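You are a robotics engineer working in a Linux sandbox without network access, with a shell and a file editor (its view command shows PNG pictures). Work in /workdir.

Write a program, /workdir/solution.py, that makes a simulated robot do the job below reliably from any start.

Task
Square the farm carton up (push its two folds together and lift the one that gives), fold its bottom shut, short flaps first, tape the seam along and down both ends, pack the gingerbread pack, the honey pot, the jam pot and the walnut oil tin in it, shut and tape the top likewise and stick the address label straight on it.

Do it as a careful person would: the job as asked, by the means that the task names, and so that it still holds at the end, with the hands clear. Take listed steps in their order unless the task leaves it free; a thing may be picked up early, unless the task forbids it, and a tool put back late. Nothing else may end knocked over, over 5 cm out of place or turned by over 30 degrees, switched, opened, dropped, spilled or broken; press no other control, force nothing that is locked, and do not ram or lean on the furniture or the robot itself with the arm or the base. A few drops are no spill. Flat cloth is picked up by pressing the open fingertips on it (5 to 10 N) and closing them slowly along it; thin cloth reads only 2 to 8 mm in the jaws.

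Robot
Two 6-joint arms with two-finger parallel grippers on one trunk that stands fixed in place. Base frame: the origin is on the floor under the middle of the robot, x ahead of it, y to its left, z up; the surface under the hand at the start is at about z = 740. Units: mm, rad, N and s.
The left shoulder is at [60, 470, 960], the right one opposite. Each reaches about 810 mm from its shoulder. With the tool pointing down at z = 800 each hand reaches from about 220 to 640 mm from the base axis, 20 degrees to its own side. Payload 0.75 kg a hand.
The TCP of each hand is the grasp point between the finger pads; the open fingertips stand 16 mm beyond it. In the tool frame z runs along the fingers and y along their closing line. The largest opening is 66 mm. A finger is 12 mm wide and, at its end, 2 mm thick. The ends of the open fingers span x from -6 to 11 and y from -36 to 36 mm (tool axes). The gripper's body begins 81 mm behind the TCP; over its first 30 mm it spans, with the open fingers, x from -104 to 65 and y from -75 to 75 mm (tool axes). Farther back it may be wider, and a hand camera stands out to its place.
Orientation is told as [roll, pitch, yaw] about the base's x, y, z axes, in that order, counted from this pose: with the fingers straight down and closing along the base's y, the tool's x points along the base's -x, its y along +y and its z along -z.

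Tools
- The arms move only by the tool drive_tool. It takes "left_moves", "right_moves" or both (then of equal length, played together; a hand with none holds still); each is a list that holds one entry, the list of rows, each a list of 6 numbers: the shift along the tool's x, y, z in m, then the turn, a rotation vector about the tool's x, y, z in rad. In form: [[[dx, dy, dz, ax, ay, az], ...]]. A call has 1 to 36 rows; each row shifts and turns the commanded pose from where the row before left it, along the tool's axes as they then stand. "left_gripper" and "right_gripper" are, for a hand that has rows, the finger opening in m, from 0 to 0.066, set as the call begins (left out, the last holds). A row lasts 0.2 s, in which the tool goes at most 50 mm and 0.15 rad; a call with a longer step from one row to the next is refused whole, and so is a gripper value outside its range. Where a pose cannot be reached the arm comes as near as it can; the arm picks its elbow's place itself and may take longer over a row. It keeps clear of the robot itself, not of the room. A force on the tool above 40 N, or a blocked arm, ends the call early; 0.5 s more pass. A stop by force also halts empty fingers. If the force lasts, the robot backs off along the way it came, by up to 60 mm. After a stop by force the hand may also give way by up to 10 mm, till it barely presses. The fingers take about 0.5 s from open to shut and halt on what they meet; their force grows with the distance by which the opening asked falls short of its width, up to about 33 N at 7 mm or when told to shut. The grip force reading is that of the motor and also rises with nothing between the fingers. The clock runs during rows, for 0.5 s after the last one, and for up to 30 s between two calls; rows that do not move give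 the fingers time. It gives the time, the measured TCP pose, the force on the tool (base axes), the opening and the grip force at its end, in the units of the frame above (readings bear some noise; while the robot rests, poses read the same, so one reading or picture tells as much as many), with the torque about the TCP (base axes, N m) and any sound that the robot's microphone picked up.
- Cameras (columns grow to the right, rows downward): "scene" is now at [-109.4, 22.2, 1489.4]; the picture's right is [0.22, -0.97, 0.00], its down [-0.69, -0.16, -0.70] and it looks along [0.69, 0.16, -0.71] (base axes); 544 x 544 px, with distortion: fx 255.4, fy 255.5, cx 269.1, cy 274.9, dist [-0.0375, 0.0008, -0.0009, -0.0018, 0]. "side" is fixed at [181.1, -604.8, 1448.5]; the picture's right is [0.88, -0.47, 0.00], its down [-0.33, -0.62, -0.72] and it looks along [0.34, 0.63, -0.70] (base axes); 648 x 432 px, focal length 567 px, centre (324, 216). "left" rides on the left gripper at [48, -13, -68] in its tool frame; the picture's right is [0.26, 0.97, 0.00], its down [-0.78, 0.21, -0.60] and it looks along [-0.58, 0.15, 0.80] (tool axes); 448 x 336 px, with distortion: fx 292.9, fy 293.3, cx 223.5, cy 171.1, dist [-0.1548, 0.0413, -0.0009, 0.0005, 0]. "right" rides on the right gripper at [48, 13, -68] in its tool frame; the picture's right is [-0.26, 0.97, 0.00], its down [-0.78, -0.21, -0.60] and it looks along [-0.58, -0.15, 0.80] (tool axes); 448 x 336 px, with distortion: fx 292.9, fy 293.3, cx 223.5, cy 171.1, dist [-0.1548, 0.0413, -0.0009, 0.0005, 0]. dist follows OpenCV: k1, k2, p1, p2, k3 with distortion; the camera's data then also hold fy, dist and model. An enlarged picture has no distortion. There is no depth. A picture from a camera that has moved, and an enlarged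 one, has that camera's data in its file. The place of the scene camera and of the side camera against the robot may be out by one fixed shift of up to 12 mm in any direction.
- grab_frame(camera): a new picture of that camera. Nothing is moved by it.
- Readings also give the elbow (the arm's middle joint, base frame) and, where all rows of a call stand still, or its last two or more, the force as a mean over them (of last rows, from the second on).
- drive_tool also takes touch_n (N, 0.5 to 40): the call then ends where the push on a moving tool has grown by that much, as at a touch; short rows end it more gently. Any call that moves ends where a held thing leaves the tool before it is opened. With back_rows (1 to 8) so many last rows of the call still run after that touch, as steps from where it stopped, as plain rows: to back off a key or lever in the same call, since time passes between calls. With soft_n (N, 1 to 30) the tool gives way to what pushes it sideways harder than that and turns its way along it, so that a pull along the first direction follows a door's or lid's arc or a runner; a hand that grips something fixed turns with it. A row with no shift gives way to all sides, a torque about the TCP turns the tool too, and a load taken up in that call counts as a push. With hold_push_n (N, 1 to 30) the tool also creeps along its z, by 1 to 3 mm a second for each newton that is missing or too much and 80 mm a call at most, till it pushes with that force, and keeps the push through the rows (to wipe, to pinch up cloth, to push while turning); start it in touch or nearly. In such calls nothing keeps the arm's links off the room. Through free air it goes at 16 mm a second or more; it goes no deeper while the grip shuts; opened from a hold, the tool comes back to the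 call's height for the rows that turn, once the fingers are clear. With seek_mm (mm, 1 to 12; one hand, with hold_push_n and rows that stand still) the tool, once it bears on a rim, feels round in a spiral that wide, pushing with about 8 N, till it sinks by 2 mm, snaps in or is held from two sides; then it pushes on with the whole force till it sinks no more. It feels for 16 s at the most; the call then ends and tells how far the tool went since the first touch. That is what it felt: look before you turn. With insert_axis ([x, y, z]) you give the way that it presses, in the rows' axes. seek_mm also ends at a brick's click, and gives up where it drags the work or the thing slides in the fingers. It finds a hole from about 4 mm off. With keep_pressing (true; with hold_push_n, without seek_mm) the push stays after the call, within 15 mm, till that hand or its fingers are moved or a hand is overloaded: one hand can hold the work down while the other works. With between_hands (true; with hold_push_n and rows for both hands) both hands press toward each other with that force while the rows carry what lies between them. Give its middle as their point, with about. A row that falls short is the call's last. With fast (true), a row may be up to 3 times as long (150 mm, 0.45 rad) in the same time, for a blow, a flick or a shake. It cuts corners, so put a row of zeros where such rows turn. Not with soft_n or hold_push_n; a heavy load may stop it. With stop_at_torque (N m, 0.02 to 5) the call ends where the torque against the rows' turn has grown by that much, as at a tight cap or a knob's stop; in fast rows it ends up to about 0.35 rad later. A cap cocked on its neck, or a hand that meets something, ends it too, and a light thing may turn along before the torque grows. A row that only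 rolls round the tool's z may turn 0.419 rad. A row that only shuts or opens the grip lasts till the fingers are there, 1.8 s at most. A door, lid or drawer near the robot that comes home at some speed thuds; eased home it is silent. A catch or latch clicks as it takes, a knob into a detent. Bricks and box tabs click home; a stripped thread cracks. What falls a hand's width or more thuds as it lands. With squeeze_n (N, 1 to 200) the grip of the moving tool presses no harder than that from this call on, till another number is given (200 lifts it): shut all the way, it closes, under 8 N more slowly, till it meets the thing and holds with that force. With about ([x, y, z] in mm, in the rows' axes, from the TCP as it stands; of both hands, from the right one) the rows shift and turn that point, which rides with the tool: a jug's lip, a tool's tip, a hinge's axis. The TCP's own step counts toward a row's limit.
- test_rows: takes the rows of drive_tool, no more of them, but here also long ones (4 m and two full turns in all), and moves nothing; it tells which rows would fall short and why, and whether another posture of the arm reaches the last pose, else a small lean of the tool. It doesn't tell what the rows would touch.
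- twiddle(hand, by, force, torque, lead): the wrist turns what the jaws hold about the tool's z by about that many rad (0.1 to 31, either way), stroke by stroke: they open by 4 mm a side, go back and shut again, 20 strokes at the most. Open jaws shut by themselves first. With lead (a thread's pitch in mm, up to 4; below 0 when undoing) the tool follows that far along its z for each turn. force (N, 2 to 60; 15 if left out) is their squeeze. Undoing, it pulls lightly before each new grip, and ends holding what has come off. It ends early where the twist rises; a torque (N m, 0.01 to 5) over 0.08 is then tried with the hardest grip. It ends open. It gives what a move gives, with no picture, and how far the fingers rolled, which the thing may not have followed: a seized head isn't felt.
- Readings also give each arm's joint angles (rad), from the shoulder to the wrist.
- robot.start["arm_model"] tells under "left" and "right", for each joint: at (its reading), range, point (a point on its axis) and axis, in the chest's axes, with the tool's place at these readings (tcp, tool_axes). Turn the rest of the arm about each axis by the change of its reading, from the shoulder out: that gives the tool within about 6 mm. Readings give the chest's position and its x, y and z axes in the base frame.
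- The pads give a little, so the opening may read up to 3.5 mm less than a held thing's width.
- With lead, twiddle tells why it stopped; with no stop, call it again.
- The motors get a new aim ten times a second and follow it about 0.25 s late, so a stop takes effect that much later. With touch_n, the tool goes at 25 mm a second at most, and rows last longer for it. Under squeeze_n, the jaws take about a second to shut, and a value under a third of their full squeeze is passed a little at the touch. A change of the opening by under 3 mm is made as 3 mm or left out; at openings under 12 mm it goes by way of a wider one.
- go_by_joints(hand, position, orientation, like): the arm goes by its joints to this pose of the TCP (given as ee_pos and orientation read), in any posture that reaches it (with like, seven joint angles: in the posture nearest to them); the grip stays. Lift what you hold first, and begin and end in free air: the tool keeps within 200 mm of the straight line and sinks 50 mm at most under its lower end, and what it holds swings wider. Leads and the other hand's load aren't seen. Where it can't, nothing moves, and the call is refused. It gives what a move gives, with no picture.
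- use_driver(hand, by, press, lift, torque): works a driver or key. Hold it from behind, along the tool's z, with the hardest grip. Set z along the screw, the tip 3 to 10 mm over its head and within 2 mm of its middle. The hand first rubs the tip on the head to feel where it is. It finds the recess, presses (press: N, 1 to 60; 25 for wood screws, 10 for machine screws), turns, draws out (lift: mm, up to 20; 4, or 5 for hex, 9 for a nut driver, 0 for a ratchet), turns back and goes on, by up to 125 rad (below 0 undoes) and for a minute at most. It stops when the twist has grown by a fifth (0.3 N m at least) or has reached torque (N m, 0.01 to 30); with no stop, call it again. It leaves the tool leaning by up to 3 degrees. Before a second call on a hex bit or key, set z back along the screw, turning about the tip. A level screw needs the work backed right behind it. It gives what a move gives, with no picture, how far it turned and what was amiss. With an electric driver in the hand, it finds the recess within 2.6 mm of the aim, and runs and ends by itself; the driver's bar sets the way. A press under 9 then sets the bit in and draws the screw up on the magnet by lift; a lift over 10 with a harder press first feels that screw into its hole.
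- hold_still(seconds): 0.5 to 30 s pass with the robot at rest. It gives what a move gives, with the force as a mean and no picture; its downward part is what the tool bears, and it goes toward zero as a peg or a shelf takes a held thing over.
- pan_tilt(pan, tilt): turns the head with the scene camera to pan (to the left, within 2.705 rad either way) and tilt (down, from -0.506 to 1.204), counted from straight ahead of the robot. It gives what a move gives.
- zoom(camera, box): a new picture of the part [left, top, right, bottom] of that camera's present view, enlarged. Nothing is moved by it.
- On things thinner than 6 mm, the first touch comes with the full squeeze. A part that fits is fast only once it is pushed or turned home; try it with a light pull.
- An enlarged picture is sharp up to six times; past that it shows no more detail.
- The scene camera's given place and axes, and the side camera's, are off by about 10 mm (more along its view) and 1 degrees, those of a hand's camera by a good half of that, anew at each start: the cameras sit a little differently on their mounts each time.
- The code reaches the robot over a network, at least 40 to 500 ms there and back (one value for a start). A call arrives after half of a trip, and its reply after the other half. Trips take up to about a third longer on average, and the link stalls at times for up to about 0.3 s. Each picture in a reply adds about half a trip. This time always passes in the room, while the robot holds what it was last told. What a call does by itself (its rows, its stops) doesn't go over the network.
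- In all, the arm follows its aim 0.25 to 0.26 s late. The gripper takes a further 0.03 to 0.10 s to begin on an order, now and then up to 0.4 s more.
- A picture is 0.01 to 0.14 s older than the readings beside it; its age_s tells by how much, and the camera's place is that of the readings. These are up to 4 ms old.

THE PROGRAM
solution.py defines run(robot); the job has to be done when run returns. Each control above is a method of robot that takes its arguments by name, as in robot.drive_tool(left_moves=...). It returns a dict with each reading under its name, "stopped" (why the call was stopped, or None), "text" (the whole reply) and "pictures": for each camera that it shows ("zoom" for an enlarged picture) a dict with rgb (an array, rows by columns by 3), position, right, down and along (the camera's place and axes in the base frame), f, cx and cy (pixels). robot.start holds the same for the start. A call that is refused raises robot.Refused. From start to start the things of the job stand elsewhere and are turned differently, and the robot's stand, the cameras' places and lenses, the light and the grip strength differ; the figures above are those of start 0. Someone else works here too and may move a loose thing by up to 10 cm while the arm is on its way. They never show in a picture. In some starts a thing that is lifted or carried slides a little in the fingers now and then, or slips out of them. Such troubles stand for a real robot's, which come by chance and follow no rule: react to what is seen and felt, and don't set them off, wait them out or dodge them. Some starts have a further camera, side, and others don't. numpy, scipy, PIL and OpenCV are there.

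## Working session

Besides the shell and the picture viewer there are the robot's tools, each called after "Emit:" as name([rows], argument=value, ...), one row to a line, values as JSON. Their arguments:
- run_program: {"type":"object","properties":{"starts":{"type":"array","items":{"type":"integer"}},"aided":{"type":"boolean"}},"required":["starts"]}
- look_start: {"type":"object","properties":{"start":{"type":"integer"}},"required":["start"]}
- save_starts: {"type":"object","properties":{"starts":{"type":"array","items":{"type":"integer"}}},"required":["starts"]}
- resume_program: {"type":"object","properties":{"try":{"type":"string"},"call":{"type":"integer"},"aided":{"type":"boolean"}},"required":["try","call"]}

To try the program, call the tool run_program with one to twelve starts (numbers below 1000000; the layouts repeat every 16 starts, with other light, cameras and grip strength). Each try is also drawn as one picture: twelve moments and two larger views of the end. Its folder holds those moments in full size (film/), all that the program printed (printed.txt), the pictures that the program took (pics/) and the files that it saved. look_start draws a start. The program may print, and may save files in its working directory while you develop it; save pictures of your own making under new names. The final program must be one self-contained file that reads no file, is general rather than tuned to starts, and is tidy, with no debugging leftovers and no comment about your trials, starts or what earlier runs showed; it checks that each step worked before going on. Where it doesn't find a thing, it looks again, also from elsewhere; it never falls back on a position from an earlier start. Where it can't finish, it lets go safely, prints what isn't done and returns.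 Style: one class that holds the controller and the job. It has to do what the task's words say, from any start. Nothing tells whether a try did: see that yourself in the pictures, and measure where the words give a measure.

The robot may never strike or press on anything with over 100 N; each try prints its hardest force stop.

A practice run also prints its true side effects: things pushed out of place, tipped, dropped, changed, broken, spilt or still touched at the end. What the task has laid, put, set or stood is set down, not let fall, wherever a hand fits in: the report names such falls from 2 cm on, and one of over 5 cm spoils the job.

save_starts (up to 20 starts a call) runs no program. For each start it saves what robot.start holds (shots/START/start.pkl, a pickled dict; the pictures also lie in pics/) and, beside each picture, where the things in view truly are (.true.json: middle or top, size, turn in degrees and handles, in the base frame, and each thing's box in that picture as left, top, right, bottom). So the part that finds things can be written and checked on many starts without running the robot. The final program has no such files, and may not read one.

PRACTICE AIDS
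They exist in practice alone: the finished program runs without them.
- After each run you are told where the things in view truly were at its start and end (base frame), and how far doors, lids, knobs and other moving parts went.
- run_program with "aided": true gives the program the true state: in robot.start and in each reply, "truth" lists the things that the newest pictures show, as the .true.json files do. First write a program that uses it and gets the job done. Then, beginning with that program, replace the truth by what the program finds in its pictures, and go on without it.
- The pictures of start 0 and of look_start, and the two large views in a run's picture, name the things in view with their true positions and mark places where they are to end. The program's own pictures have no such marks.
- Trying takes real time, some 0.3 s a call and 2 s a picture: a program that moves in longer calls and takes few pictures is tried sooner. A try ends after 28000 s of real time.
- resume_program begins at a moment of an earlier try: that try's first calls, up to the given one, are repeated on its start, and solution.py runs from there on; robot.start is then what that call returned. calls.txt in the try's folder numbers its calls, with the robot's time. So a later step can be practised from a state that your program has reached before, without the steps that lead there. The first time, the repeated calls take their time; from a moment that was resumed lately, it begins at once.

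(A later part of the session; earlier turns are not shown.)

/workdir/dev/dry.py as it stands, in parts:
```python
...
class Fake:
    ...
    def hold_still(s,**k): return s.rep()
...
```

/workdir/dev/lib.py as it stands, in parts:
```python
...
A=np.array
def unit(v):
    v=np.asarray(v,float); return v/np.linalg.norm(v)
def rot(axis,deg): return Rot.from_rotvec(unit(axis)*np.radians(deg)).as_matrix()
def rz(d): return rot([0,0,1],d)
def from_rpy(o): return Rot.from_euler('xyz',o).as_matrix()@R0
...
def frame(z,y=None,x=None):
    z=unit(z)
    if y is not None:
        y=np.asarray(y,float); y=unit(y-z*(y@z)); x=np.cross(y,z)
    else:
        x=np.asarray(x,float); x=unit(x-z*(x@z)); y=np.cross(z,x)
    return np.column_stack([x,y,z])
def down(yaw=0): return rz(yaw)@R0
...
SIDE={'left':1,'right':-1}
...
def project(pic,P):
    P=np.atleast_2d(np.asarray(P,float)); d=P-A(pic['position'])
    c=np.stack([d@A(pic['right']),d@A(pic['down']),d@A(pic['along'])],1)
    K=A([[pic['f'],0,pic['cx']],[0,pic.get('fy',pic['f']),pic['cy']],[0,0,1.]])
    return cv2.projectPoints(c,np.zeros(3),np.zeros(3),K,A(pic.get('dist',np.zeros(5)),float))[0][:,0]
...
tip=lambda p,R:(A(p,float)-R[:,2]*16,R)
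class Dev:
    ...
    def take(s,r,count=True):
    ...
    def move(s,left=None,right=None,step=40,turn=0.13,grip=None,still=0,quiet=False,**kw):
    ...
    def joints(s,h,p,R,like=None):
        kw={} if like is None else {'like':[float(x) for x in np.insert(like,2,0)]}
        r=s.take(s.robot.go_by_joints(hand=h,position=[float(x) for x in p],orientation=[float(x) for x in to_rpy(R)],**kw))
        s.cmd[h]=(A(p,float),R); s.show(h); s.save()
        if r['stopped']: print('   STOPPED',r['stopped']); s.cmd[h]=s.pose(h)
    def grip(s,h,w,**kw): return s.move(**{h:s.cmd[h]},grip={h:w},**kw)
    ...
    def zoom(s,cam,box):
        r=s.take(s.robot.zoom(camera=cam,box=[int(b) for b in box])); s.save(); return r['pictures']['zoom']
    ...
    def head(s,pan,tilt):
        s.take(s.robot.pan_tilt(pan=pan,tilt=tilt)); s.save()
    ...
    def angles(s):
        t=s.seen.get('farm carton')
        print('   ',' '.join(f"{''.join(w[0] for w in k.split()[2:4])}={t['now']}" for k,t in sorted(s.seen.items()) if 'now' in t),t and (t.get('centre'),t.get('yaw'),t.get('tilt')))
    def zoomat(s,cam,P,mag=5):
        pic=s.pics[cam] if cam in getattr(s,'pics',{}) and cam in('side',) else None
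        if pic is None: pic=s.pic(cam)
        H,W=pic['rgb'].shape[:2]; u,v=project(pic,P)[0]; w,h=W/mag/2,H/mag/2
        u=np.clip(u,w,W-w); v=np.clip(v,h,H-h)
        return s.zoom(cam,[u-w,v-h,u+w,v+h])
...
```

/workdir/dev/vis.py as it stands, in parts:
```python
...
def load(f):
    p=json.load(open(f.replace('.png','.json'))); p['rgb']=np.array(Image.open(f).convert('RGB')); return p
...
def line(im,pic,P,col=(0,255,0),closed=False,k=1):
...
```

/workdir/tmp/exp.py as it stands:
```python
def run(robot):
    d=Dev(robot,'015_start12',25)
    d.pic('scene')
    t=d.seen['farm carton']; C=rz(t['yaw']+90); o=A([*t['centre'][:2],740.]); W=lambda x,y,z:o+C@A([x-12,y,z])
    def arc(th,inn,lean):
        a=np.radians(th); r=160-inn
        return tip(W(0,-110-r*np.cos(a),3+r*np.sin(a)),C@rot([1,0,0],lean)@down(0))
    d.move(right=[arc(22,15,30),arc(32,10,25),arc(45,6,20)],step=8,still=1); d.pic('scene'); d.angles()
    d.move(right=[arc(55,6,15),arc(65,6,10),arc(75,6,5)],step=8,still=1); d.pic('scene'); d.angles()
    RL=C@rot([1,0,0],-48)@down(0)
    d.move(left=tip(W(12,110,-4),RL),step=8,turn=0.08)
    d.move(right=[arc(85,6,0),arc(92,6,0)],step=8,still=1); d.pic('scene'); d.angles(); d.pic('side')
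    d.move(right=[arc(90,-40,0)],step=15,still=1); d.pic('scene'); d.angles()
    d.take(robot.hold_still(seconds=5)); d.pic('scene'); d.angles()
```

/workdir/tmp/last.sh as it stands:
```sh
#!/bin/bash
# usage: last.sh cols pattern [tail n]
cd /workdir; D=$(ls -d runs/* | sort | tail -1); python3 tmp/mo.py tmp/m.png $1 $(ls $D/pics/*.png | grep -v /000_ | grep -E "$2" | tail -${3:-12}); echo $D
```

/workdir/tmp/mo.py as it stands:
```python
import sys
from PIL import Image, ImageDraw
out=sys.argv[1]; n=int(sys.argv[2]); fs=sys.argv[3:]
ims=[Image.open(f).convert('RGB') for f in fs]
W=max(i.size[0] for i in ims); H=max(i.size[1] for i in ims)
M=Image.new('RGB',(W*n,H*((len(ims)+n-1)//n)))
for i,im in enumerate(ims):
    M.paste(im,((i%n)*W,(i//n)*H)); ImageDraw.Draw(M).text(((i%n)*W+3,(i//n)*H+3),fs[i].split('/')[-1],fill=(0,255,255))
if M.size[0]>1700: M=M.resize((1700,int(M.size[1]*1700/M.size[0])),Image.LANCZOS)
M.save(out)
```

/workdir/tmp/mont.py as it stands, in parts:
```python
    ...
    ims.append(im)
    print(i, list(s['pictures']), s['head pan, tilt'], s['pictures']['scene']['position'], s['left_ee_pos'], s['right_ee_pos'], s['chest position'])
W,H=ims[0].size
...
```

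View /workdir/tmp/m.png

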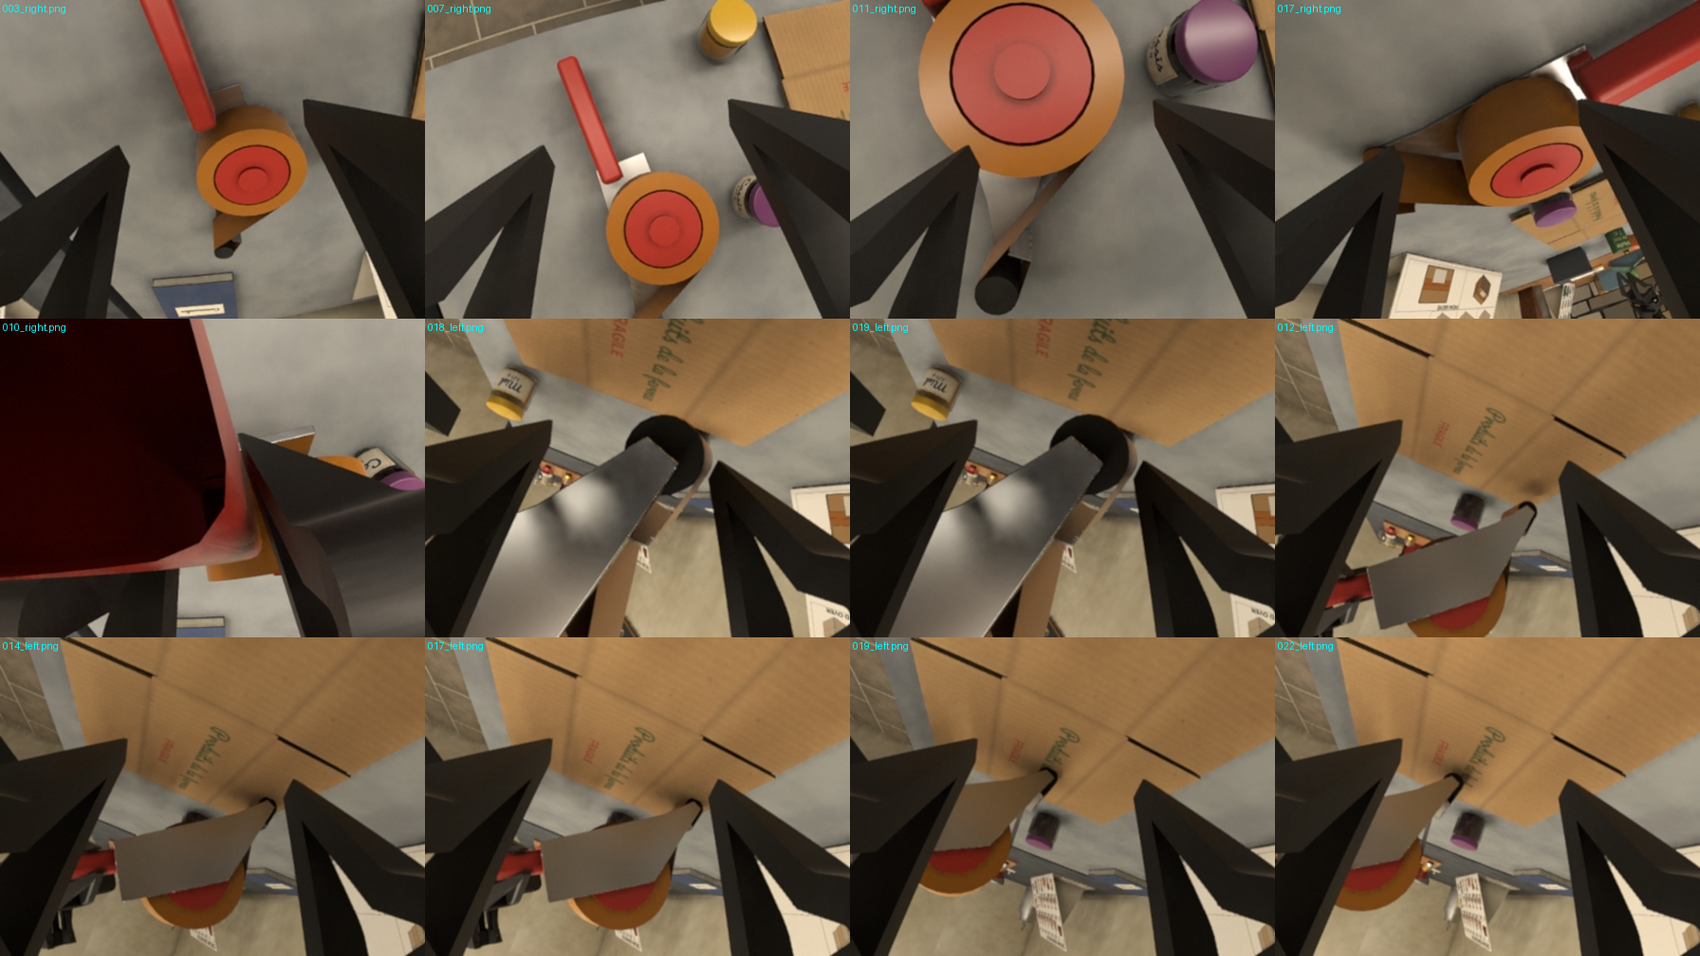

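```bash
cd /workdir
dev/mk 12 <<'E'
def run(robot):
    d=Dev(robot)
    d.head(0,0.6)
    P=A([300,-80,1100.]); c=A([-109,0,1489.]); v=unit(P-c); dn=unit(np.cross(v,[0,-1,0])); dn=dn*np.sign(-dn[2])
    for R in (frame([0,1,0],y=v),frame([0,1,0],x=v),frame([0,1,0],y=-v)):
        d.joints('right',P+[0,90,0],R); d.zoomat('scene',P,3.5)
    d.grip('right',0,still=2); d.joints('right',P+[0,90,0],frame([0,1,0],x=v)); d.zoomat('scene',P+[0,50,0],6)
E
```

```text
dry ok {'left': array([0.77, 0.37, 1.35, 0.  , 1.43, 0.77]), 'right': array([ 0.86,  0.16,  1.92, -1.05, -0.85,  0.05])}
```

Emit:
run_program(starts=[12], aided=true)

```text
start 12: the program ran to its end; ended at 17 s after 14 calls; force stops 0; side effects: none; picture: runs/017_start12/film.png
truly, at the start (base frame, mm): farm carton middle [400.0, -40.0, 742.0], turned -90.0 degrees; gingerbread pack middle [360.0, 322.0, 761.0], turned -69.0 degrees; farm carton inside top [350.0, -40.0, 823.0], turned -90.0 degrees; honey pot middle [310.0, -380.0, 769.0], turned -90.0 degrees; jam pot middle [384.0, -382.0, 769.0], turned -62.0 degrees; walnut oil tin middle [252.0, 181.0, 774.0], turned 102.0 degrees; address label middle [498.0, 200.0, 815.0], turned -90.0 degrees; label feeder middle [531.0, 200.0, 777.0], turned -90.0 degrees; farm carton left wall middle [400.0, -10.0, 748.0], turned to 2.0 degrees (shut 90.0, open 0.0); farm carton left bottom flap middle [308.0, -10.0, 748.0], turned to 0.0 degrees (shut 90.0, open 0.0); farm carton left top flap middle [492.0, -10.0, 748.0], turned to 0.0 degrees (shut 90.0, open 0.0); farm carton front bottom flap middle [304.0, -40.0, 742.0], turned to 0.0 degrees (shut 90.0, open 0.0); farm carton front top flap middle [496.0, -40.0, 742.0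], turned to 0.0 degrees (shut 90.0, open 0.0); farm carton back bottom flap middle [304.0, -200.0, 751.0], turned to 0.0 degrees (shut 90.0, open 0.0); farm carton back wall middle [400.0, -200.0, 751.0], turned to 178.0 degrees (shut 90.0, open 0.0); farm carton back top flap middle [496.0, -200.0, 751.0], turned to 0.0 degrees (shut 90.0, open 0.0)
truly, at the end (base frame, mm): farm carton middle [400.0, -40.0, 742.0], turned -90.0 degrees; gingerbread pack middle [360.0, 322.0, 761.0], turned -69.0 degrees; farm carton inside top [350.0, -40.0, 823.0], turned -90.0 degrees; honey pot middle [310.0, -380.0, 769.0], turned -90.0 degrees; jam pot middle [384.0, -382.0, 769.0], turned -62.0 degrees; walnut oil tin middle [252.0, 181.0, 774.0], turned 102.0 degrees; address label middle [498.0, 200.0, 815.0], turned -90.0 degrees; label feeder middle [531.0, 200.0, 777.0], turned -90.0 degrees; farm carton left wall middle [400.0, -10.0, 748.0], turned to 2.0 degrees (shut 90.0, open 0.0); farm carton left bottom flap middle [308.0, -10.0, 748.0], turned to 0.0 degrees (shut 90.0, open 0.0); farm carton left top flap middle [492.0, -10.0, 748.0], turned to 0.0 degrees (shut 90.0, open 0.0); farm carton front bottom flap middle [304.0, -40.0, 742.0], turned to 0.0 degrees (shut 90.0, open 0.0); farm carton front top flap middle [496.0, -40.0, 742.0], turned to 0.0 degrees (shut 90.0, open 0.0); farm carton back bottom flap middle [304.0, -200.0, 751.0], turned to 0.0 degrees (shut 90.0, open 0.0); farm carton back wall middle [400.0, -200.0, 751.0], turned to 178.0 degrees (shut 90.0, open 0.0); farm carton back top flap middle [496.0, -200.0, 751.0], turned to 0.0 degrees (shut 90.0, open 0.0)
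truly, parts that move: farm carton left wall turns from 90 (shut) to 0 (open) degrees: 2 at the start, 2 to 2 on the way, 2 at the end; farm carton left bottom flap turns from 90 (shut) to 0 (open) degrees: 0 at the start, 0 to 0 on the way, 0 at the end; farm carton left top flap turns from 90 (shut) to 0 (open) degrees: 0 at the start, 0 to 0 on the way, 0 at the end; farm carton front bottom flap turns from 90 (shut) to 0 (open) degrees: 0 at the start, 0 to 0 on the way, 0 at the end; farm carton front top flap turns from 90 (shut) to 0 (open) degrees: 0 at the start, 0 to 0 on the way, 0 at the end; farm carton back bottom flap turns from 90 (shut) to 0 (open) degrees: 0 at the start, 0 to 0 on the way, 0 at the end; farm carton back wall turns from 90 (shut) to 0 (open) degrees: 178 at the start, 178 to 178 on the way, 178 at the end; farm carton back top flap turns from 90 (shut) to 0 (open) degrees: 0 at the start, 0 to 0 on the way, 0 at the end
#2 t5 r p(298,12,1098) e(-2,2,-2) er(0,-1,1) F(0,0,3) w65.9
#5 t9 r p(300,10,1093) e(0,0,-7) er(-1,1,0) F(-4,-4,1) w65.9
#8 t12 r p(302,10,1095) e(2,0,-5) er(-1,0,0) F(2,0,3) w65.9
#11 t14 r p(301,10,1094) e(1,0,-6) er(-1,0,0) F(0,1,1) w0.0
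#12 t16 r p(299,10,1092) e(-1,0,-8) er(-1,1,0) F(-5,-5,-1) w0.0
```

```bash
cd /workdir; cat > tmp/hand.py <<'E'
import sys,glob; sys.path.insert(0,'dev')
from lib import *
L=pickle.load(open('runs/017_start12/log.pkl','rb')); F=sorted(glob.glob('runs/017_start12/pics/*zoom.png'))
out=[]
for f,n,ax in zip(F,(2,5,8,12),(0,1,0,1)):
    r=[l for l in L if l[0]==n][-1][1]; p=A(r['right_ee_pos']); R=from_rpy(r['right_orientation'])
    pic=json.load(open(f[:-3]+'json')); pic={**pic,'f':pic.get('f',pic.get('fx'))}; im=cv2.imread(f)
    s=3 if n!=12 else 3
    a=np.arange(-130,130,1/s); z=np.arange(-230,40,1/s); Z,Aa=np.meshgrid(z,a)
    P=p+Z.reshape(-1,1)*R[:,2]+Aa.reshape(-1,1)*R[:,ax]
    d=P-A(pic['position']); c=np.stack([d@A(pic[k]) for k in('right','down','along')],1)
    u=(c[:,0]/c[:,2]*pic['f']+pic['cx']).reshape(Z.shape).astype('f4'); v=(c[:,1]/c[:,2]*pic['f']+pic['cy']).reshape(Z.shape).astype('f4')
    o=cv2.remap(im,u,v,cv2.INTER_LINEAR); o=(255*(o/255.)**0.5).astype('u1')
    for k in range(-220,41,20):
        x=int((k+230)*s); cv2.line(o,(x,0),(x,o.shape[0]),(0,0,255) if k==0 else (200,200,0),1); cv2.putText(o,str(k),(x,12),0,.4,(0,0,255))
    for k in range(-120,121,20):
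        y=int((k+130)*s); cv2.line(o,(0,y),(o.shape[1],y),(0,0,255) if k==0 else (200,200,0),1); cv2.putText(o,'xy'[ax]+str(k),(0,y),0,.4,(0,0,255))
    out.append(o)
cv2.imwrite('tmp/m.png',np.vstack([np.hstack(out[:2]),np.hstack(out[2:])]))
E
python3 tmp/hand.py
```

```text
(no output)
```

View /workdir/tmp/m.png

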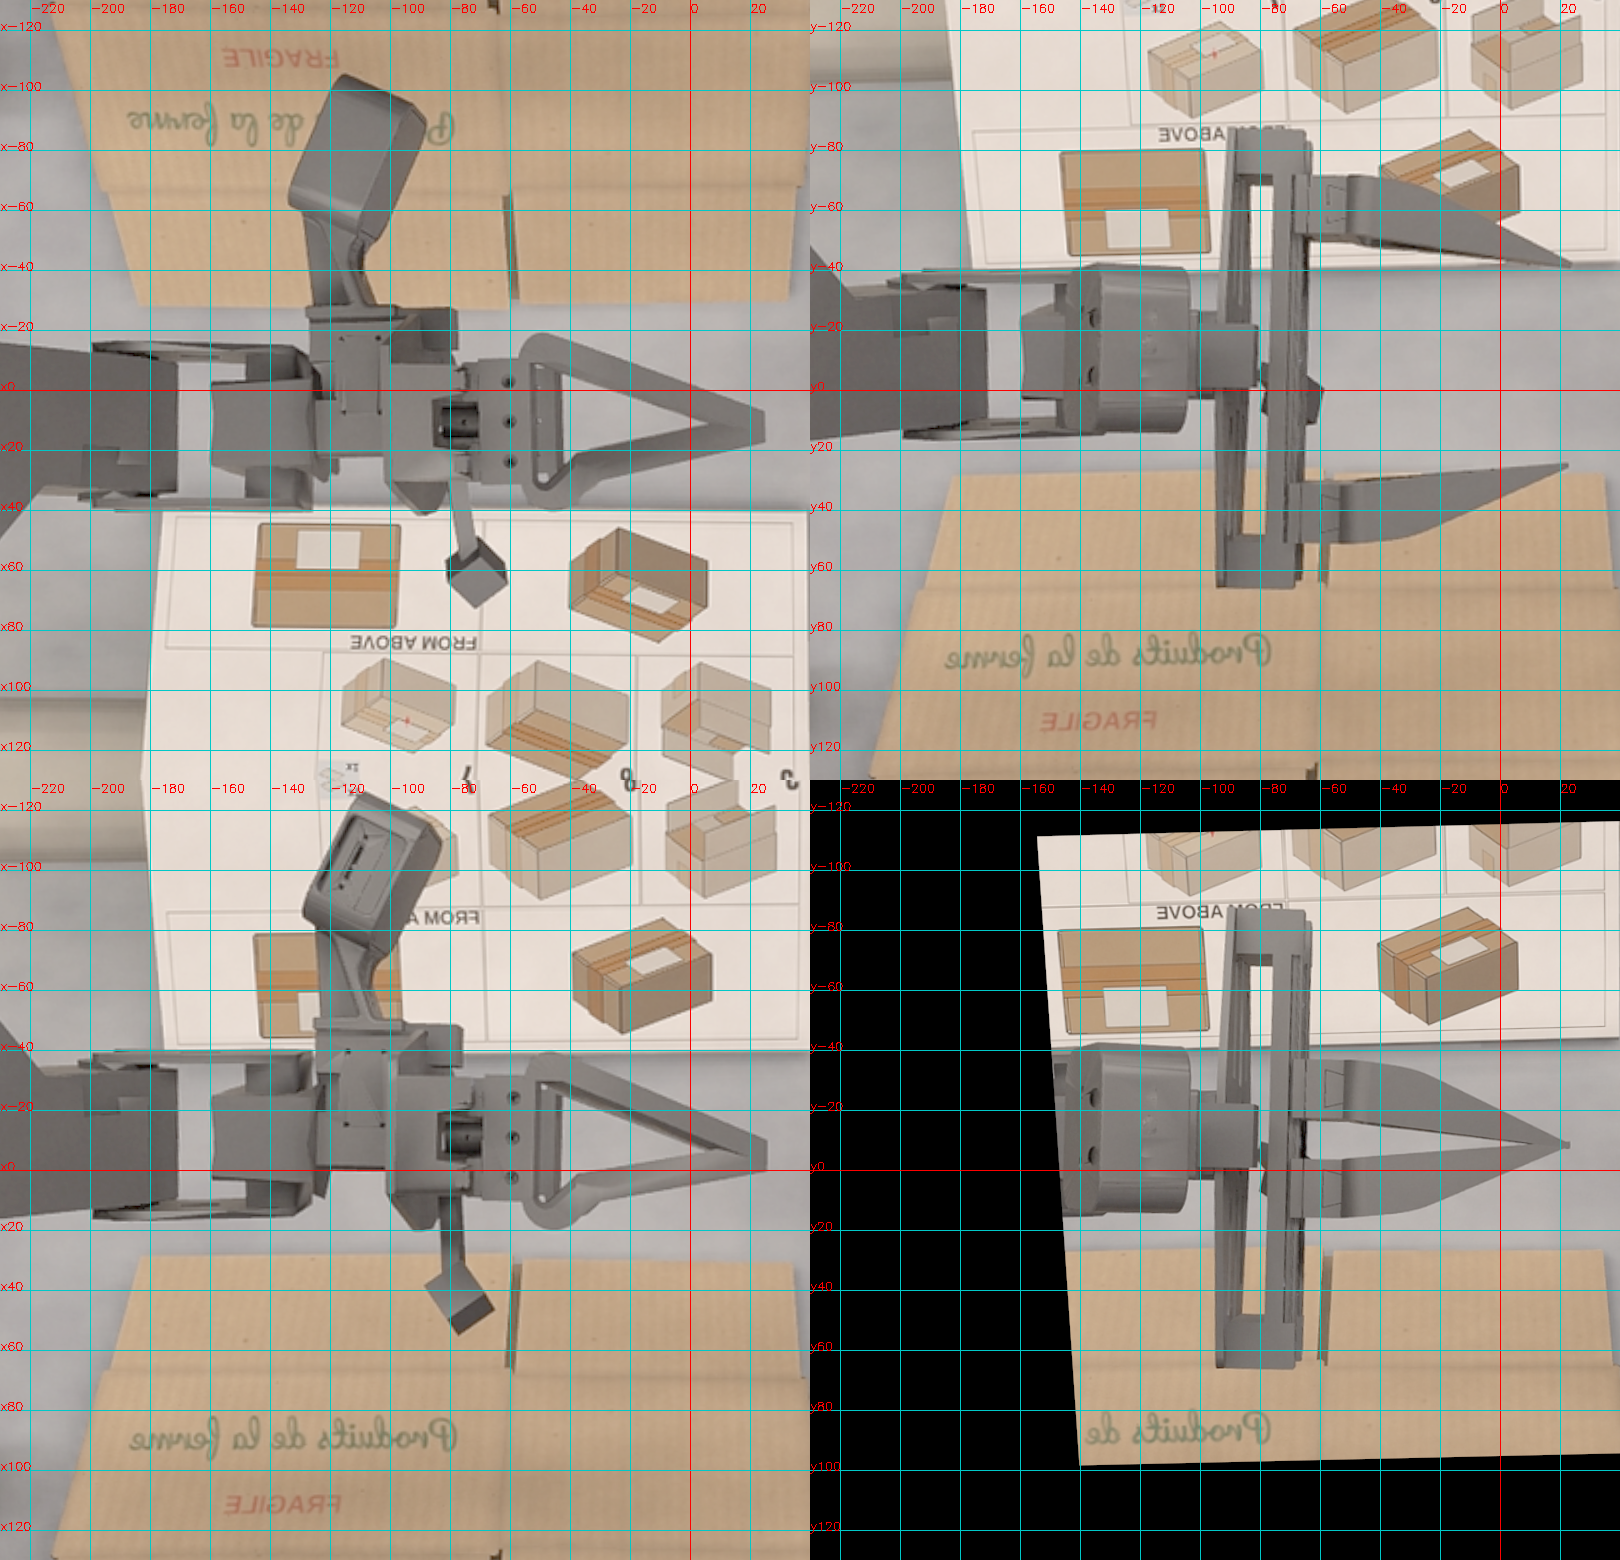

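```bash
cd /workdir
cat >> dev/lib.py <<'E'
def palm(h,beta,phi,C=np.eye(3)):
    """tool pressing on a side wall, beta down from the y axis, swung phi about it"""
    s=SIDE[h]; b=np.radians(beta)
    return C@rot([0,1,0],-phi)@frame([0,-s*np.cos(b),-np.sin(b)],x=[0,0,-1])
E
dev/mk 12 <<'E'
def run(robot):
    d=Dev(robot,'016_start12',28)
    d.pic('scene')
    t=d.seen['farm carton']; C=rz(t['yaw']+90); o=A([*t['centre'][:2],740.]); W=lambda x,y,z:o+C@A([x-12,y,z])
    def arc(th,inn,lean):
        a=np.radians(th); r=160-inn
        return tip(W(0,-110-r*np.cos(a),3+r*np.sin(a)),C@rot([1,0,0],lean)@down(0))
    d.move(right=[arc(55,8,15),arc(62,8,10)],step=8,still=1); d.pic('scene'); d.angles()
    p,R=d.cmd['left']; d.move(left=[p+[0,10,30],p+[-30,60,80],p+[-60,120,150]],step=20,quiet=True); d.pic('scene'); d.angles()
    d.move(right=[arc(75,6,5),arc(85,6,0),arc(92,6,0),arc(101,6,0)],step=8,still=2); d.pic('scene'); d.angles()
    d.move(right=[arc(96,4,0),arc(91,0,0),arc(90,-40,0)],step=10,still=1); d.pic('scene'); d.angles()
    d.take(robot.hold_still(seconds=5)); d.pic('scene'); d.angles()
    t=d.seen['farm carton']; C=rz(t['yaw']+90); c=A([*t['centre'][:2],823.])
    def both(c,gap,phi,C,up=0): return {h:tip(c+C@A([0,SIDE[h]*(113+gap),up]),palm(h,35,phi,C)) for h in SIDE}
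    d.move(right=d.cmd['right'][0]+[0,-100,30],quiet=True)
    d.move(**both(c,40,40,C,100),grip={'left':66,'right':66},quiet=True)
    d.move(**both(c,25,40,C),step=20,still=1)
    d.move(**both(c,-12,40,C),step=6,still=2); d.pic('scene'); d.angles()
    c2=A([370,-40,915.]); way=[both(c+[-15,0,45],-12,40,C)]+[both(c2,-12,f,np.eye(3)) for f in (25,10,-5,-20,-35,-50)]
    d.move(**{h:[w[h] for w in way] for h in SIDE},step=15,turn=0.08,still=1); d.pic('scene'); d.angles()
    d.move(**both(c2-[0,0,42],-12,-50,np.eye(3)),step=8,still=2); d.pic('scene'); d.angles()
    d.move(**both(c2-[0,0,42],30,-50,np.eye(3)),step=10,still=1); d.pic('scene'); d.angles(); d.pic('side')
E
```

```text
dry ok {'left': array([ 0.44,  0.66,  1.68, -1.88, -1.35,  1.8 ]), 'right': array([ 0.27,  0.6 ,  1.81, -1.99, -1.44,  1.69])}DRY call 41 left row 16 unreachable (391,131,928) last q [ 0.63  0.15  2.25  2.08  0.47 -2.97] alts [array([ 0.616,  0.175,  2.233, -1.029, -0.524,  0.017])]
DRY call 41 left joint jump 3.11 [ 0.61  0.2   2.22 -1.02 -0.58 -0.12]
DRY call 41 right row 16 unreachable (394,-209,933) last q [ 0.44  0.01  2.38  1.91  0.51 -2.94] alts [array([ 0.402,  0.057,  2.372, -1.215, -0.626,  0.045])]
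DRY call 41 right joint jump 3.13 [ 0.37  0.11  2.36 -1.23 -0.73 -0.08]
```

```bash
cd /workdir; python3 - <<'E'
s=open('tmp/exp.py').read()
s=s.replace("""    d.move(**both(c,40,40,C,100),grip={'left':66,'right':66},quiet=True)
""","""    d.move(left=d.cmd['left'],right=d.cmd['right'],grip={'left':66,'right':66},quiet=True)
    for h in SIDE: d.joints(h,*both(c,70,40,C,110)[h],like=A([.5,.2,2.2,-1,-.6,0]))
""")
open('tmp/e2.py','w').write(s)
E
dev/mk 12 < tmp/e2.py
```

```text
dry ok {'left': array([ 0.44,  0.66,  1.68, -1.88, -1.35,  1.8 ]), 'right': array([ 0.27,  0.6 ,  1.81, -1.99, -1.44,  1.69])}
```

Emit:
resume_program(try="016_start12", call=28, aided=true)

```text
start 12: the program ran to its end; ended at 83 s after 25 calls; force stops 0; side effects: none; picture: runs/018_start12/film.png
truly, at the start (base frame, mm): farm carton middle [400.0, -40.0, 742.0], turned -90.0 degrees; gingerbread pack middle [360.0, 322.0, 761.0], turned -69.0 degrees; farm carton inside top [350.0, -40.0, 823.0], turned -90.0 degrees; honey pot middle [310.0, -380.0, 769.0], turned -90.0 degrees; jam pot middle [384.0, -382.0, 769.0], turned -62.0 degrees; walnut oil tin middle [252.0, 181.0, 774.0], turned 102.0 degrees; address label middle [498.0, 200.0, 815.0], turned -90.0 degrees; label feeder middle [531.0, 200.0, 777.0], turned -90.0 degrees; farm carton left wall middle [400.0, -10.0, 748.0], turned to 2.0 degrees (shut 90.0, open 0.0); farm carton left bottom flap middle [308.0, -10.0, 748.0], turned to 0.0 degrees (shut 90.0, open 0.0); farm carton left top flap middle [492.0, -10.0, 748.0], turned to 0.0 degrees (shut 90.0, open 0.0); farm carton front bottom flap middle [304.0, -40.0, 742.0], turned to 0.0 degrees (shut 90.0, open 0.0); farm carton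 front top flap middle [496.0, -40.0, 742.0], turned to 0.0 degrees (shut 90.0, open 0.0); farm carton back bottom flap middle [304.0, -200.0, 751.0], turned to 0.0 degrees (shut 90.0, open 0.0); farm carton back wall middle [400.0, -200.0, 751.0], turned to 178.0 degrees (shut 90.0, open 0.0); farm carton back top flap middle [496.0, -200.0, 751.0], turned to 0.0 degrees (shut 90.0, open 0.0)
truly, at the end (base frame, mm): farm carton middle [384.0, 13.0, 742.0], turned -89.0 degrees; gingerbread pack middle [360.0, 322.0, 761.0], turned -69.0 degrees; farm carton inside top [335.0, 11.0, 823.0], turned -89.0 degrees; honey pot middle [310.0, -380.0, 769.0], turned -90.0 degrees; jam pot middle [558.0, -398.0, 769.0], turned -63.0 degrees; walnut oil tin middle [252.0, 181.0, 774.0], turned 102.0 degrees; address label middle [498.0, 200.0, 815.0], turned -90.0 degrees; farm carton back wall middle [388.0, -142.0, 786.0], turned to 165.4 degrees (shut 90.0, open 0.0); farm carton left wall middle [383.0, 46.0, 766.0], turned to 14.6 degrees (shut 90.0, open 0.0); farm carton back bottom flap middle [292.0, -144.0, 786.0], turned to 0.1 degrees (shut 90.0, open 0.0); farm carton right bottom flap middle [296.0, -177.0, 762.0], turned to 0.1 degrees (shut 90.0, open 0.0); farm carton left bottom flap middle [291.0, 43.0, 766.0], turned to 0.1 degrees (shut 90.0, open 0.0); farm carton back top flap middle [484.0, -140.0, 786.0], turned to -0.0 degrees (shut 90.0, open 0.0); farm carton left top flap middle [476.0, 48.0, 766.0], turned to 0.3 degrees (shut 90.0, open 0.0); farm carton front bottom flap middle [288.0, 10.0, 742.0], turned to 0.8 degrees (shut 90.0, open 0.0); label feeder middle [531.0, 200.0, 777.0], turned -90.0 degrees
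truly, parts that move: farm carton left wall turns from 90 (shut) to 0 (open) degrees: 2 at the start, 2 to 62.3 on the way, 14.6 at the end; farm carton left bottom flap turns from 90 (shut) to 0 (open) degrees: 0 at the start, 0 to 0.1 on the way, 0.1 at the end; farm carton left top flap turns from 90 (shut) to 0 (open) degrees: 0 at the start, 0 to 0.3 on the way, 0.3 at the end; farm carton front bottom flap turns from 90 (shut) to 0 (open) degrees: 0 at the start, 0 to 0.8 on the way, 0.8 at the end; farm carton front top flap turns from 90 (shut) to 0 (open) degrees: 0 at the start, 0 to 0 on the way, 0 at the end; farm carton back bottom flap turns from 90 (shut) to 0 (open) degrees: 0 at the start, 0 to 0.1 on the way, 0.1 at the end; farm carton back wall turns from 90 (shut) to 0 (open) degrees: 178 at the start, 117.7 to 178 on the way, 165.4 at the end; farm carton back top flap turns from 90 (shut) to 0 (open) degrees: 0 at the start, 0 to 0 on the way, -0 at the end
#30 t41 r p(403,-218,901) e(3,-6,8) er(0,-1,0) F(-8,-12,6) w0.0
    bb=0.0 bt=0.0 bw=117.7 fb=0.1 lb=0.0 lt=0.0 lw=62.3 rb=0.1 rw=62.3 ([415.0, -29.0, 743.0], -89.0, 1)
    bb=0.1 bt=-0.0 bw=163.5 lb=0.1 lt=0.3 lw=16.5 rb=0.1 rw=16.5 ([384.0, 12.0, 742.0], -89.0, 0)
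#34 t48 r p(399,-108,913) e(-1,0,3) er(0,0,0) F(-8,-9,-1) w0.0
    bb=0.1 bt=-0.0 bw=163.5 lb=0.1 lt=0.3 lw=16.5 rb=0.1 rw=16.5 ([384.0, 12.0, 742.0], -89.0, 0)
#36 t51 r p(398,-136,944) e(-2,2,-15) er(-1,1,0) F(1,1,-5) w0.0
    bb=0.1 bt=-0.0 bw=163.5 lb=0.1 lt=0.3 lw=16.5 rb=0.1 rw=16.5 ([384.0, 12.0, 742.0], -89.0, 0)
    bb=0.1 bt=-0.0 bw=163.5 lb=0.1 lt=0.3 lw=16.5 rb=0.1 rw=16.5 ([384.0, 12.0, 742.0], -89.0, 0)
#42 t63 l p(373,209,927) e(-1,1,-13) er(1,2,0) F(5,-4,-5) w65.7
#43 t66 r p(382,-184,929) e(0,0,-11) er(-1,1,0) F(6,4,-3) w65.9
#44 t68 l p(372,167,825) e(-3,4,-5) er(1,1,0) F(-4,5,5) w65.7
#44 t68 r p(378,-143,825) e(-3,-4,-5) er(-1,1,0) F(-4,-3,6) w65.9
#45 t71 l p(374,129,826) e(-3,3,-4) er(0,0,0) F(-5,4,4) w65.7
#45 t71 r p(377,-106,826) e(-3,-3,-4) er(0,0,0) F(-4,-5,3) w65.9
    bb=0.1 bt=-0.0 bw=165.0 fb=0.8 lb=0.1 lt=0.3 lw=15.0 rb=0.1 rw=15.0 ([384.0, 13.0, 742.0], -89.0, 0)
#47 t78 l p(373,76,914) e(-4,2,-7) er(1,0,0) F(-9,5,2) w65.7
#47 t78 r p(374,-156,916) e(-3,-2,-5) er(-1,0,0) F(-8,-2,2) w65.9
    bb=0.1 bt=-0.0 bw=165.4 fb=0.8 lb=0.1 lt=0.3 lw=14.6 rb=0.1 rw=14.6 ([384.0, 13.0, 742.0], -89.0, 0)
#49 t81 l p(373,76,874) e(-4,2,-5) er(0,1,-1) F(-5,3,3) w65.7
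#49 t81 r p(374,-155,876) e(-3,-1,-3) er(-1,1,1) F(-2,0,3) w65.9
    bb=0.1 bt=-0.0 bw=165.4 fb=0.8 lb=0.1 lt=0.3 lw=14.6 rb=0.1 rw=14.6 ([384.0, 13.0, 742.0], -89.0, 0)
#51 t83 l p(375,118,860) e(-2,1,-19) er(1,2,0) F(8,-6,-7) w65.7
#51 t83 r p(376,-196,866) e(-2,0,-13) er(-1,2,0) F(6,4,-5) w65.9
    bb=0.1 bt=-0.0 bw=165.4 fb=0.8 lb=0.1 lt=0.3 lw=14.6 rb=0.1 rw=14.6 ([384.0, 13.0, 742.0], -89.0, 0)
```

```bash
cd /workdir; tmp/last.sh 3 'scene|side' 6
```

```text
runs/018_start12
```

View /workdir/tmp/m.png

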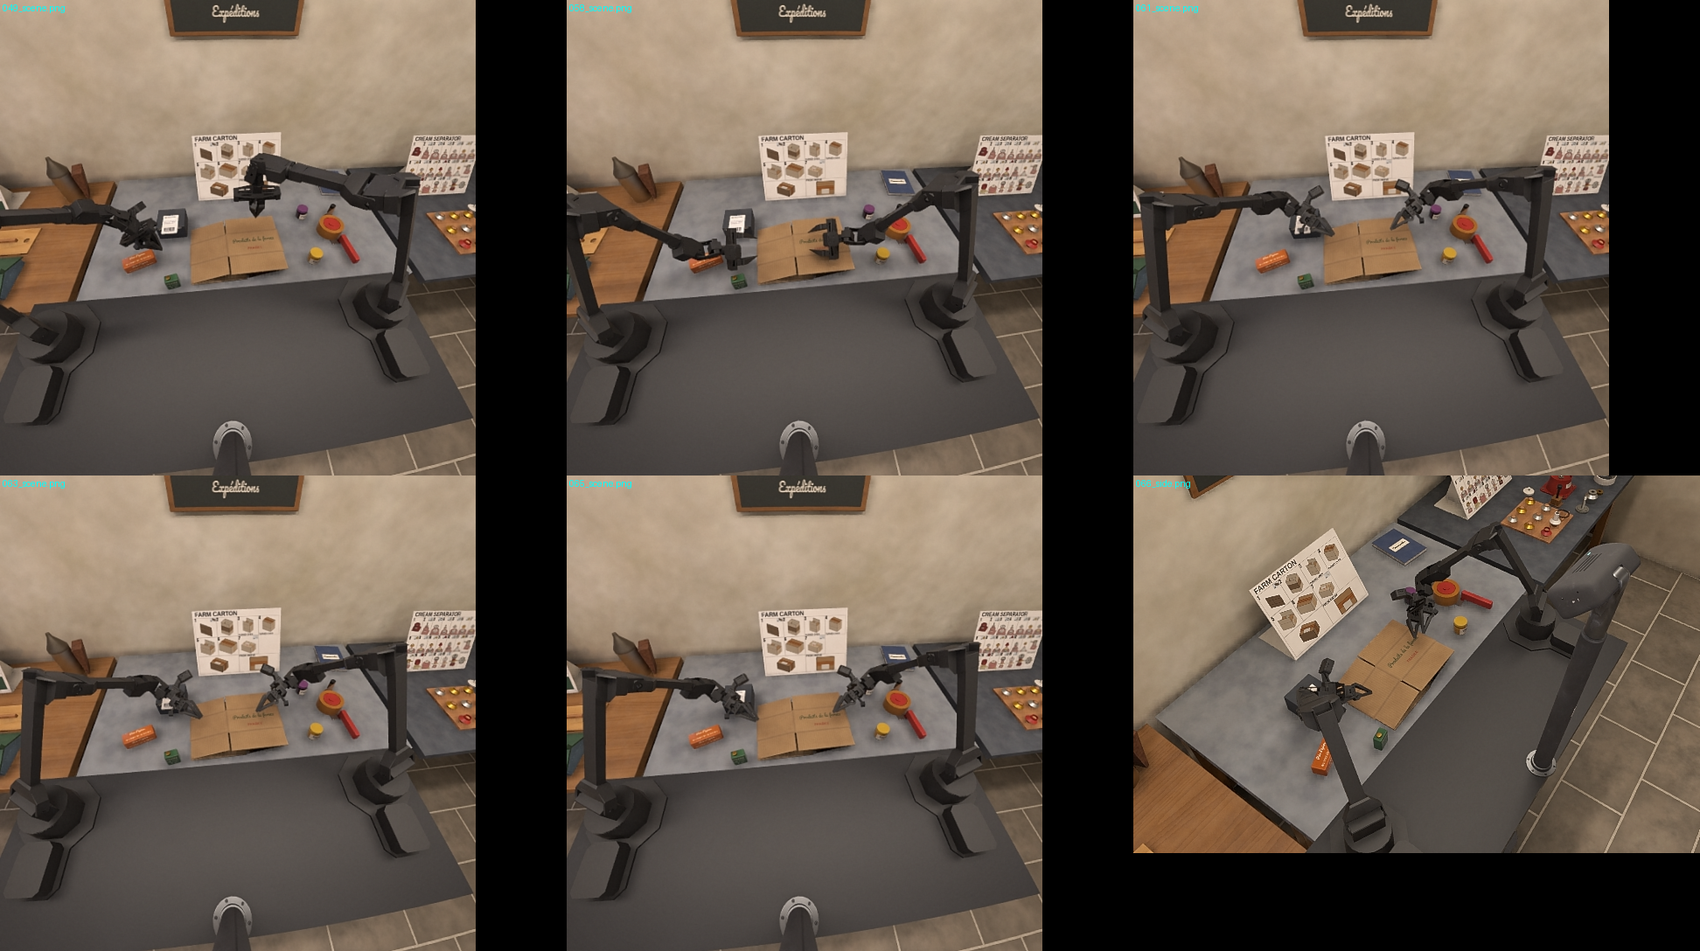

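```bash
cd /workdir; dev/mk 12 <<'E'
def run(robot):
    d=Dev(robot,'016_start12',28)
    d.pic('scene')
    t=d.seen['farm carton']; C=rz(t['yaw']+90); o=A([*t['centre'][:2],740.]); W=lambda x,y,z:o+C@A([x-12,y,z])
    def arc(th,inn,lean):
        a=np.radians(th); r=160-inn
        return tip(W(0,-110-r*np.cos(a),3+r*np.sin(a)),C@rot([1,0,0],lean)@down(0))
    d.move(right=[arc(55,4,25),arc(65,2,25),arc(75,0,25),arc(84,0,25)],step=8,still=1); d.pic('scene'); d.angles()
    for th in (78,70,60,50,40):
        d.move(right=[arc(th,-6,25)],step=6,still=1); d.pic('scene'); d.angles()
    d.move(right=[arc(50,0,25),arc(60,0,25),arc(72,0,25),arc(84,0,25)],step=8,still=1); d.pic('scene'); d.angles()
    d.take(robot.hold_still(seconds=20)); d.pic('scene'); d.angles()
    for th in (78,70,60,50,40,30):
        d.move(right=[arc(th,-6,25)],step=6,still=1); d.pic('scene'); d.angles()
E
```

```text
dry ok {'left': array([ 0.65,  0.7 ,  1.76,  1.1 ,  0.54, -0.27]), 'right': array([ 0.25,  0.24,  2.13,  0.64,  0.76, -0.21])}
```

Emit:
resume_program(try="016_start12", call=28, aided=true)

```text
start 12: the program ran to its end; ended at 91 s after 29 calls; force stops 0; side effects: fp carton right is still touched; fp carton back is still touched; picture: runs/019_start12/film.png
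truly, at the start (base frame, mm): farm carton middle [400.0, -40.0, 742.0], turned -90.0 degrees; gingerbread pack middle [360.0, 322.0, 761.0], turned -69.0 degrees; farm carton inside top [350.0, -40.0, 823.0], turned -90.0 degrees; honey pot middle [310.0, -380.0, 769.0], turned -90.0 degrees; jam pot middle [384.0, -382.0, 769.0], turned -62.0 degrees; walnut oil tin middle [252.0, 181.0, 774.0], turned 102.0 degrees; address label middle [498.0, 200.0, 815.0], turned -90.0 degrees; label feeder middle [531.0, 200.0, 777.0], turned -90.0 degrees; farm carton left wall middle [400.0, -10.0, 748.0], turned to 2.0 degrees (shut 90.0, open 0.0); farm carton left bottom flap middle [308.0, -10.0, 748.0], turned to 0.0 degrees (shut 90.0, open 0.0); farm carton left top flap middle [492.0, -10.0, 748.0], turned to 0.0 degrees (shut 90.0, open 0.0); farm carton front bottom flap middle [304.0, -40.0, 742.0], turned to 0.0 degrees (shut 90.0, open 0.0); farm carton front top flap middle [496.0, -40.0, 742.0], turned to 0.0 degrees (shut 90.0, open 0.0); farm carton back bottom flap middle [304.0, -200.0, 751.0], turned to 0.0 degrees (shut 90.0, open 0.0); farm carton back wall middle [400.0, -200.0, 751.0], turned to 178.0 degrees (shut 90.0, open 0.0); farm carton back top flap middle [496.0, -200.0, 751.0], turned to 0.0 degrees (shut 90.0, open 0.0)
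truly, at the end (base frame, mm): farm carton middle [420.0, -33.0, 742.0], turned -92.0 degrees; gingerbread pack middle [360.0, 322.0, 761.0], turned -69.0 degrees; farm carton inside top [370.0, -31.0, 823.0], turned -92.0 degrees; honey pot middle [310.0, -380.0, 769.0], turned -90.0 degrees; jam pot middle [558.0, -398.0, 769.0], turned -63.0 degrees; walnut oil tin middle [252.0, 181.0, 774.0], turned 102.0 degrees; address label middle [498.0, 200.0, 815.0], turned -90.0 degrees; farm carton left wall middle [421.0, 11.0, 789.0], turned to 33.1 degrees (shut 90.0, open 0.0); farm carton right wall middle [414.0, -211.0, 786.0], turned to 33.1 degrees (shut 90.0, open 0.0); farm carton left bottom flap middle [329.0, 14.0, 789.0], turned to 0.0 degrees (shut 90.0, open 0.0); farm carton back wall middle [415.0, -166.0, 833.0], turned to 146.9 degrees (shut 90.0, open 0.0); farm carton right bottom flap middle [321.0, -207.0, 786.0], turned to 0.1 degrees (shut 90.0, open 0.0); farm carton front bottom flap middle [323.0, -29.0, 742.0], turned to 0.6 degrees (shut 90.0, open 0.0); farm carton back bottom flap middle [319.0, -163.0, 833.0], turned to 0.0 degrees (shut 90.0, open 0.0); farm carton left top flap middle [513.0, 8.0, 789.0], turned to 0.0 degrees (shut 90.0, open 0.0); farm carton back top flap middle [512.0, -170.0, 833.0], turned to 0.0 degrees (shut 90.0, open 0.0)
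truly, parts that move: farm carton left wall turns from 90 (shut) to 0 (open) degrees: 2 at the start, 2 to 83.9 on the way, 33.1 at the end; farm carton left bottom flap turns from 90 (shut) to 0 (open) degrees: 0 at the start, 0 to 0 on the way, 0 at the end; farm carton left top flap turns from 90 (shut) to 0 (open) degrees: 0 at the start, 0 to 0 on the way, 0 at the end; farm carton front bottom flap turns from 90 (shut) to 0 (open) degrees: 0 at the start, 0 to 0.6 on the way, 0.6 at the end; farm carton front top flap turns from 90 (shut) to 0 (open) degrees: 0 at the start, 0 to 0 on the way, 0 at the end; farm carton back bottom flap turns from 90 (shut) to 0 (open) degrees: 0 at the start, 0 to 0 on the way, 0 at the end; farm carton back wall turns from 90 (shut) to 0 (open) degrees: 178 at the start, 96.1 to 178 on the way, 146.9 at the end; farm carton back top flap turns from 90 (shut) to 0 (open) degrees: 0 at the start, 0 to 0 on the way, 0 at the end
#30 t42 r p(402,-166,920) e(2,-4,4) er(0,0,-1) F(-7,-8,-1) w0.0
    bb=0.0 bt=0.0 bw=96.5 fb=0.2 lb=0.0 lt=0.0 lw=83.5 rb=0.1 rw=83.5 ([414.0, -30.0, 744.0], -89.0, 0)
#32 t44 r p(403,-178,917) e(3,1,-3) er(0,0,0) F(7,3,1) w0.0
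    bb=0.0 bt=0.0 bw=101.1 fb=0.2 lb=0.0 lt=0.0 lw=78.9 rb=0.1 rw=78.9 ([414.0, -30.0, 743.0], -90.0, 1)
#34 t46 r p(402,-201,910) e(2,0,-4) er(0,1,0) F(10,3,2) w0.0
    bb=0.0 bt=0.0 bw=109.8 fb=0.2 lb=0.0 lt=0.0 lw=70.2 rb=0.1 rw=70.2 ([414.0, -29.0, 743.0], -90.0, 0)
#36 t48 r p(400,-227,897) e(0,0,-4) er(0,1,0) F(9,2,1) w0.0
    bb=0.0 bt=0.0 bw=120.4 fb=0.2 lb=0.0 lt=0.0 lw=59.6 rb=0.1 rw=59.6 ([413.0, -29.0, 742.0], -90.0, 0)
#38 t51 r p(398,-249,882) e(-2,2,-2) er(0,1,1) F(5,2,0) w0.0
    bb=0.0 bt=0.0 bw=131.1 fb=0.2 lb=0.0 lt=0.0 lw=48.9 rb=0.1 rw=48.9 ([412.0, -29.0, 743.0], -90.0, 0)
#40 t53 r p(401,-269,870) e(1,3,6) er(1,0,1) F(2,1,4) w0.0
    bb=0.0 bt=0.0 bw=137.9 fb=0.6 lb=0.0 lt=0.0 lw=42.1 rb=0.1 rw=42.1 ([419.0, -35.0, 743.0], -91.0, 1)
#42 t58 r p(401,-165,919) e(1,-3,2) er(0,0,0) F(-8,-8,1) w0.0
    bb=0.0 bt=0.0 bw=96.1 fb=0.6 lb=0.0 lt=0.0 lw=83.9 rb=0.1 rw=83.9 ([419.0, -31.0, 743.0], -92.0, 0)
    bb=0.0 bt=0.0 bw=96.1 fb=0.6 lb=0.0 lt=0.0 lw=83.9 rb=0.1 rw=83.9 ([419.0, -32.0, 742.0], -92.0, 0)
#46 t80 r p(401,-177,917) e(1,2,-3) er(0,0,1) F(6,4,2) w0.0
    bb=0.0 bt=0.0 bw=100.9 fb=0.6 lb=0.0 lt=0.0 lw=79.1 rb=0.1 rw=79.1 ([419.0, -31.0, 742.0], -93.0, 0)
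#48 t82 r p(400,-200,910) e(0,2,-3) er(0,1,1) F(7,2,4) w0.0
    bb=0.0 bt=0.0 bw=109.6 fb=0.6 lb=0.0 lt=0.0 lw=70.4 rb=0.1 rw=70.4 ([419.0, -31.0, 742.0], -93.0, 0)
#50 t84 r p(400,-227,898) e(0,1,-4) er(0,1,1) F(6,2,2) w0.0
    bb=0.0 bt=0.0 bw=120.4 fb=0.6 lb=0.0 lt=0.0 lw=59.7 rb=0.1 rw=59.6 ([420.0, -31.0, 742.0], -92.0, 0)
#52 t87 r p(399,-248,883) e(-1,3,-1) er(0,1,0) F(5,2,0) w0.0
    bb=0.0 bt=0.0 bw=129.9 fb=0.6 lb=0.0 lt=0.0 lw=50.1 rb=0.1 rw=50.1 ([419.0, -30.0, 742.0], -93.0, 0)
#54 t89 r p(401,-268,870) e(1,4,5) er(1,0,0) F(2,1,4) w0.0
    bb=0.0 bt=0.0 bw=136.7 fb=0.6 lb=0.0 lt=0.0 lw=43.3 rb=0.1 rw=43.3 ([419.0, -35.0, 742.0], -92.0, 0)
#56 t91 r p(401,-284,846) e(1,4,6) er(1,0,0) F(1,0,4) w0.0
    bb=0.0 bt=0.0 bw=146.9 fb=0.6 lb=0.0 lt=0.0 lw=33.1 rb=0.1 rw=33.1 ([420.0, -33.0, 742.0], -92.0, 0)
```

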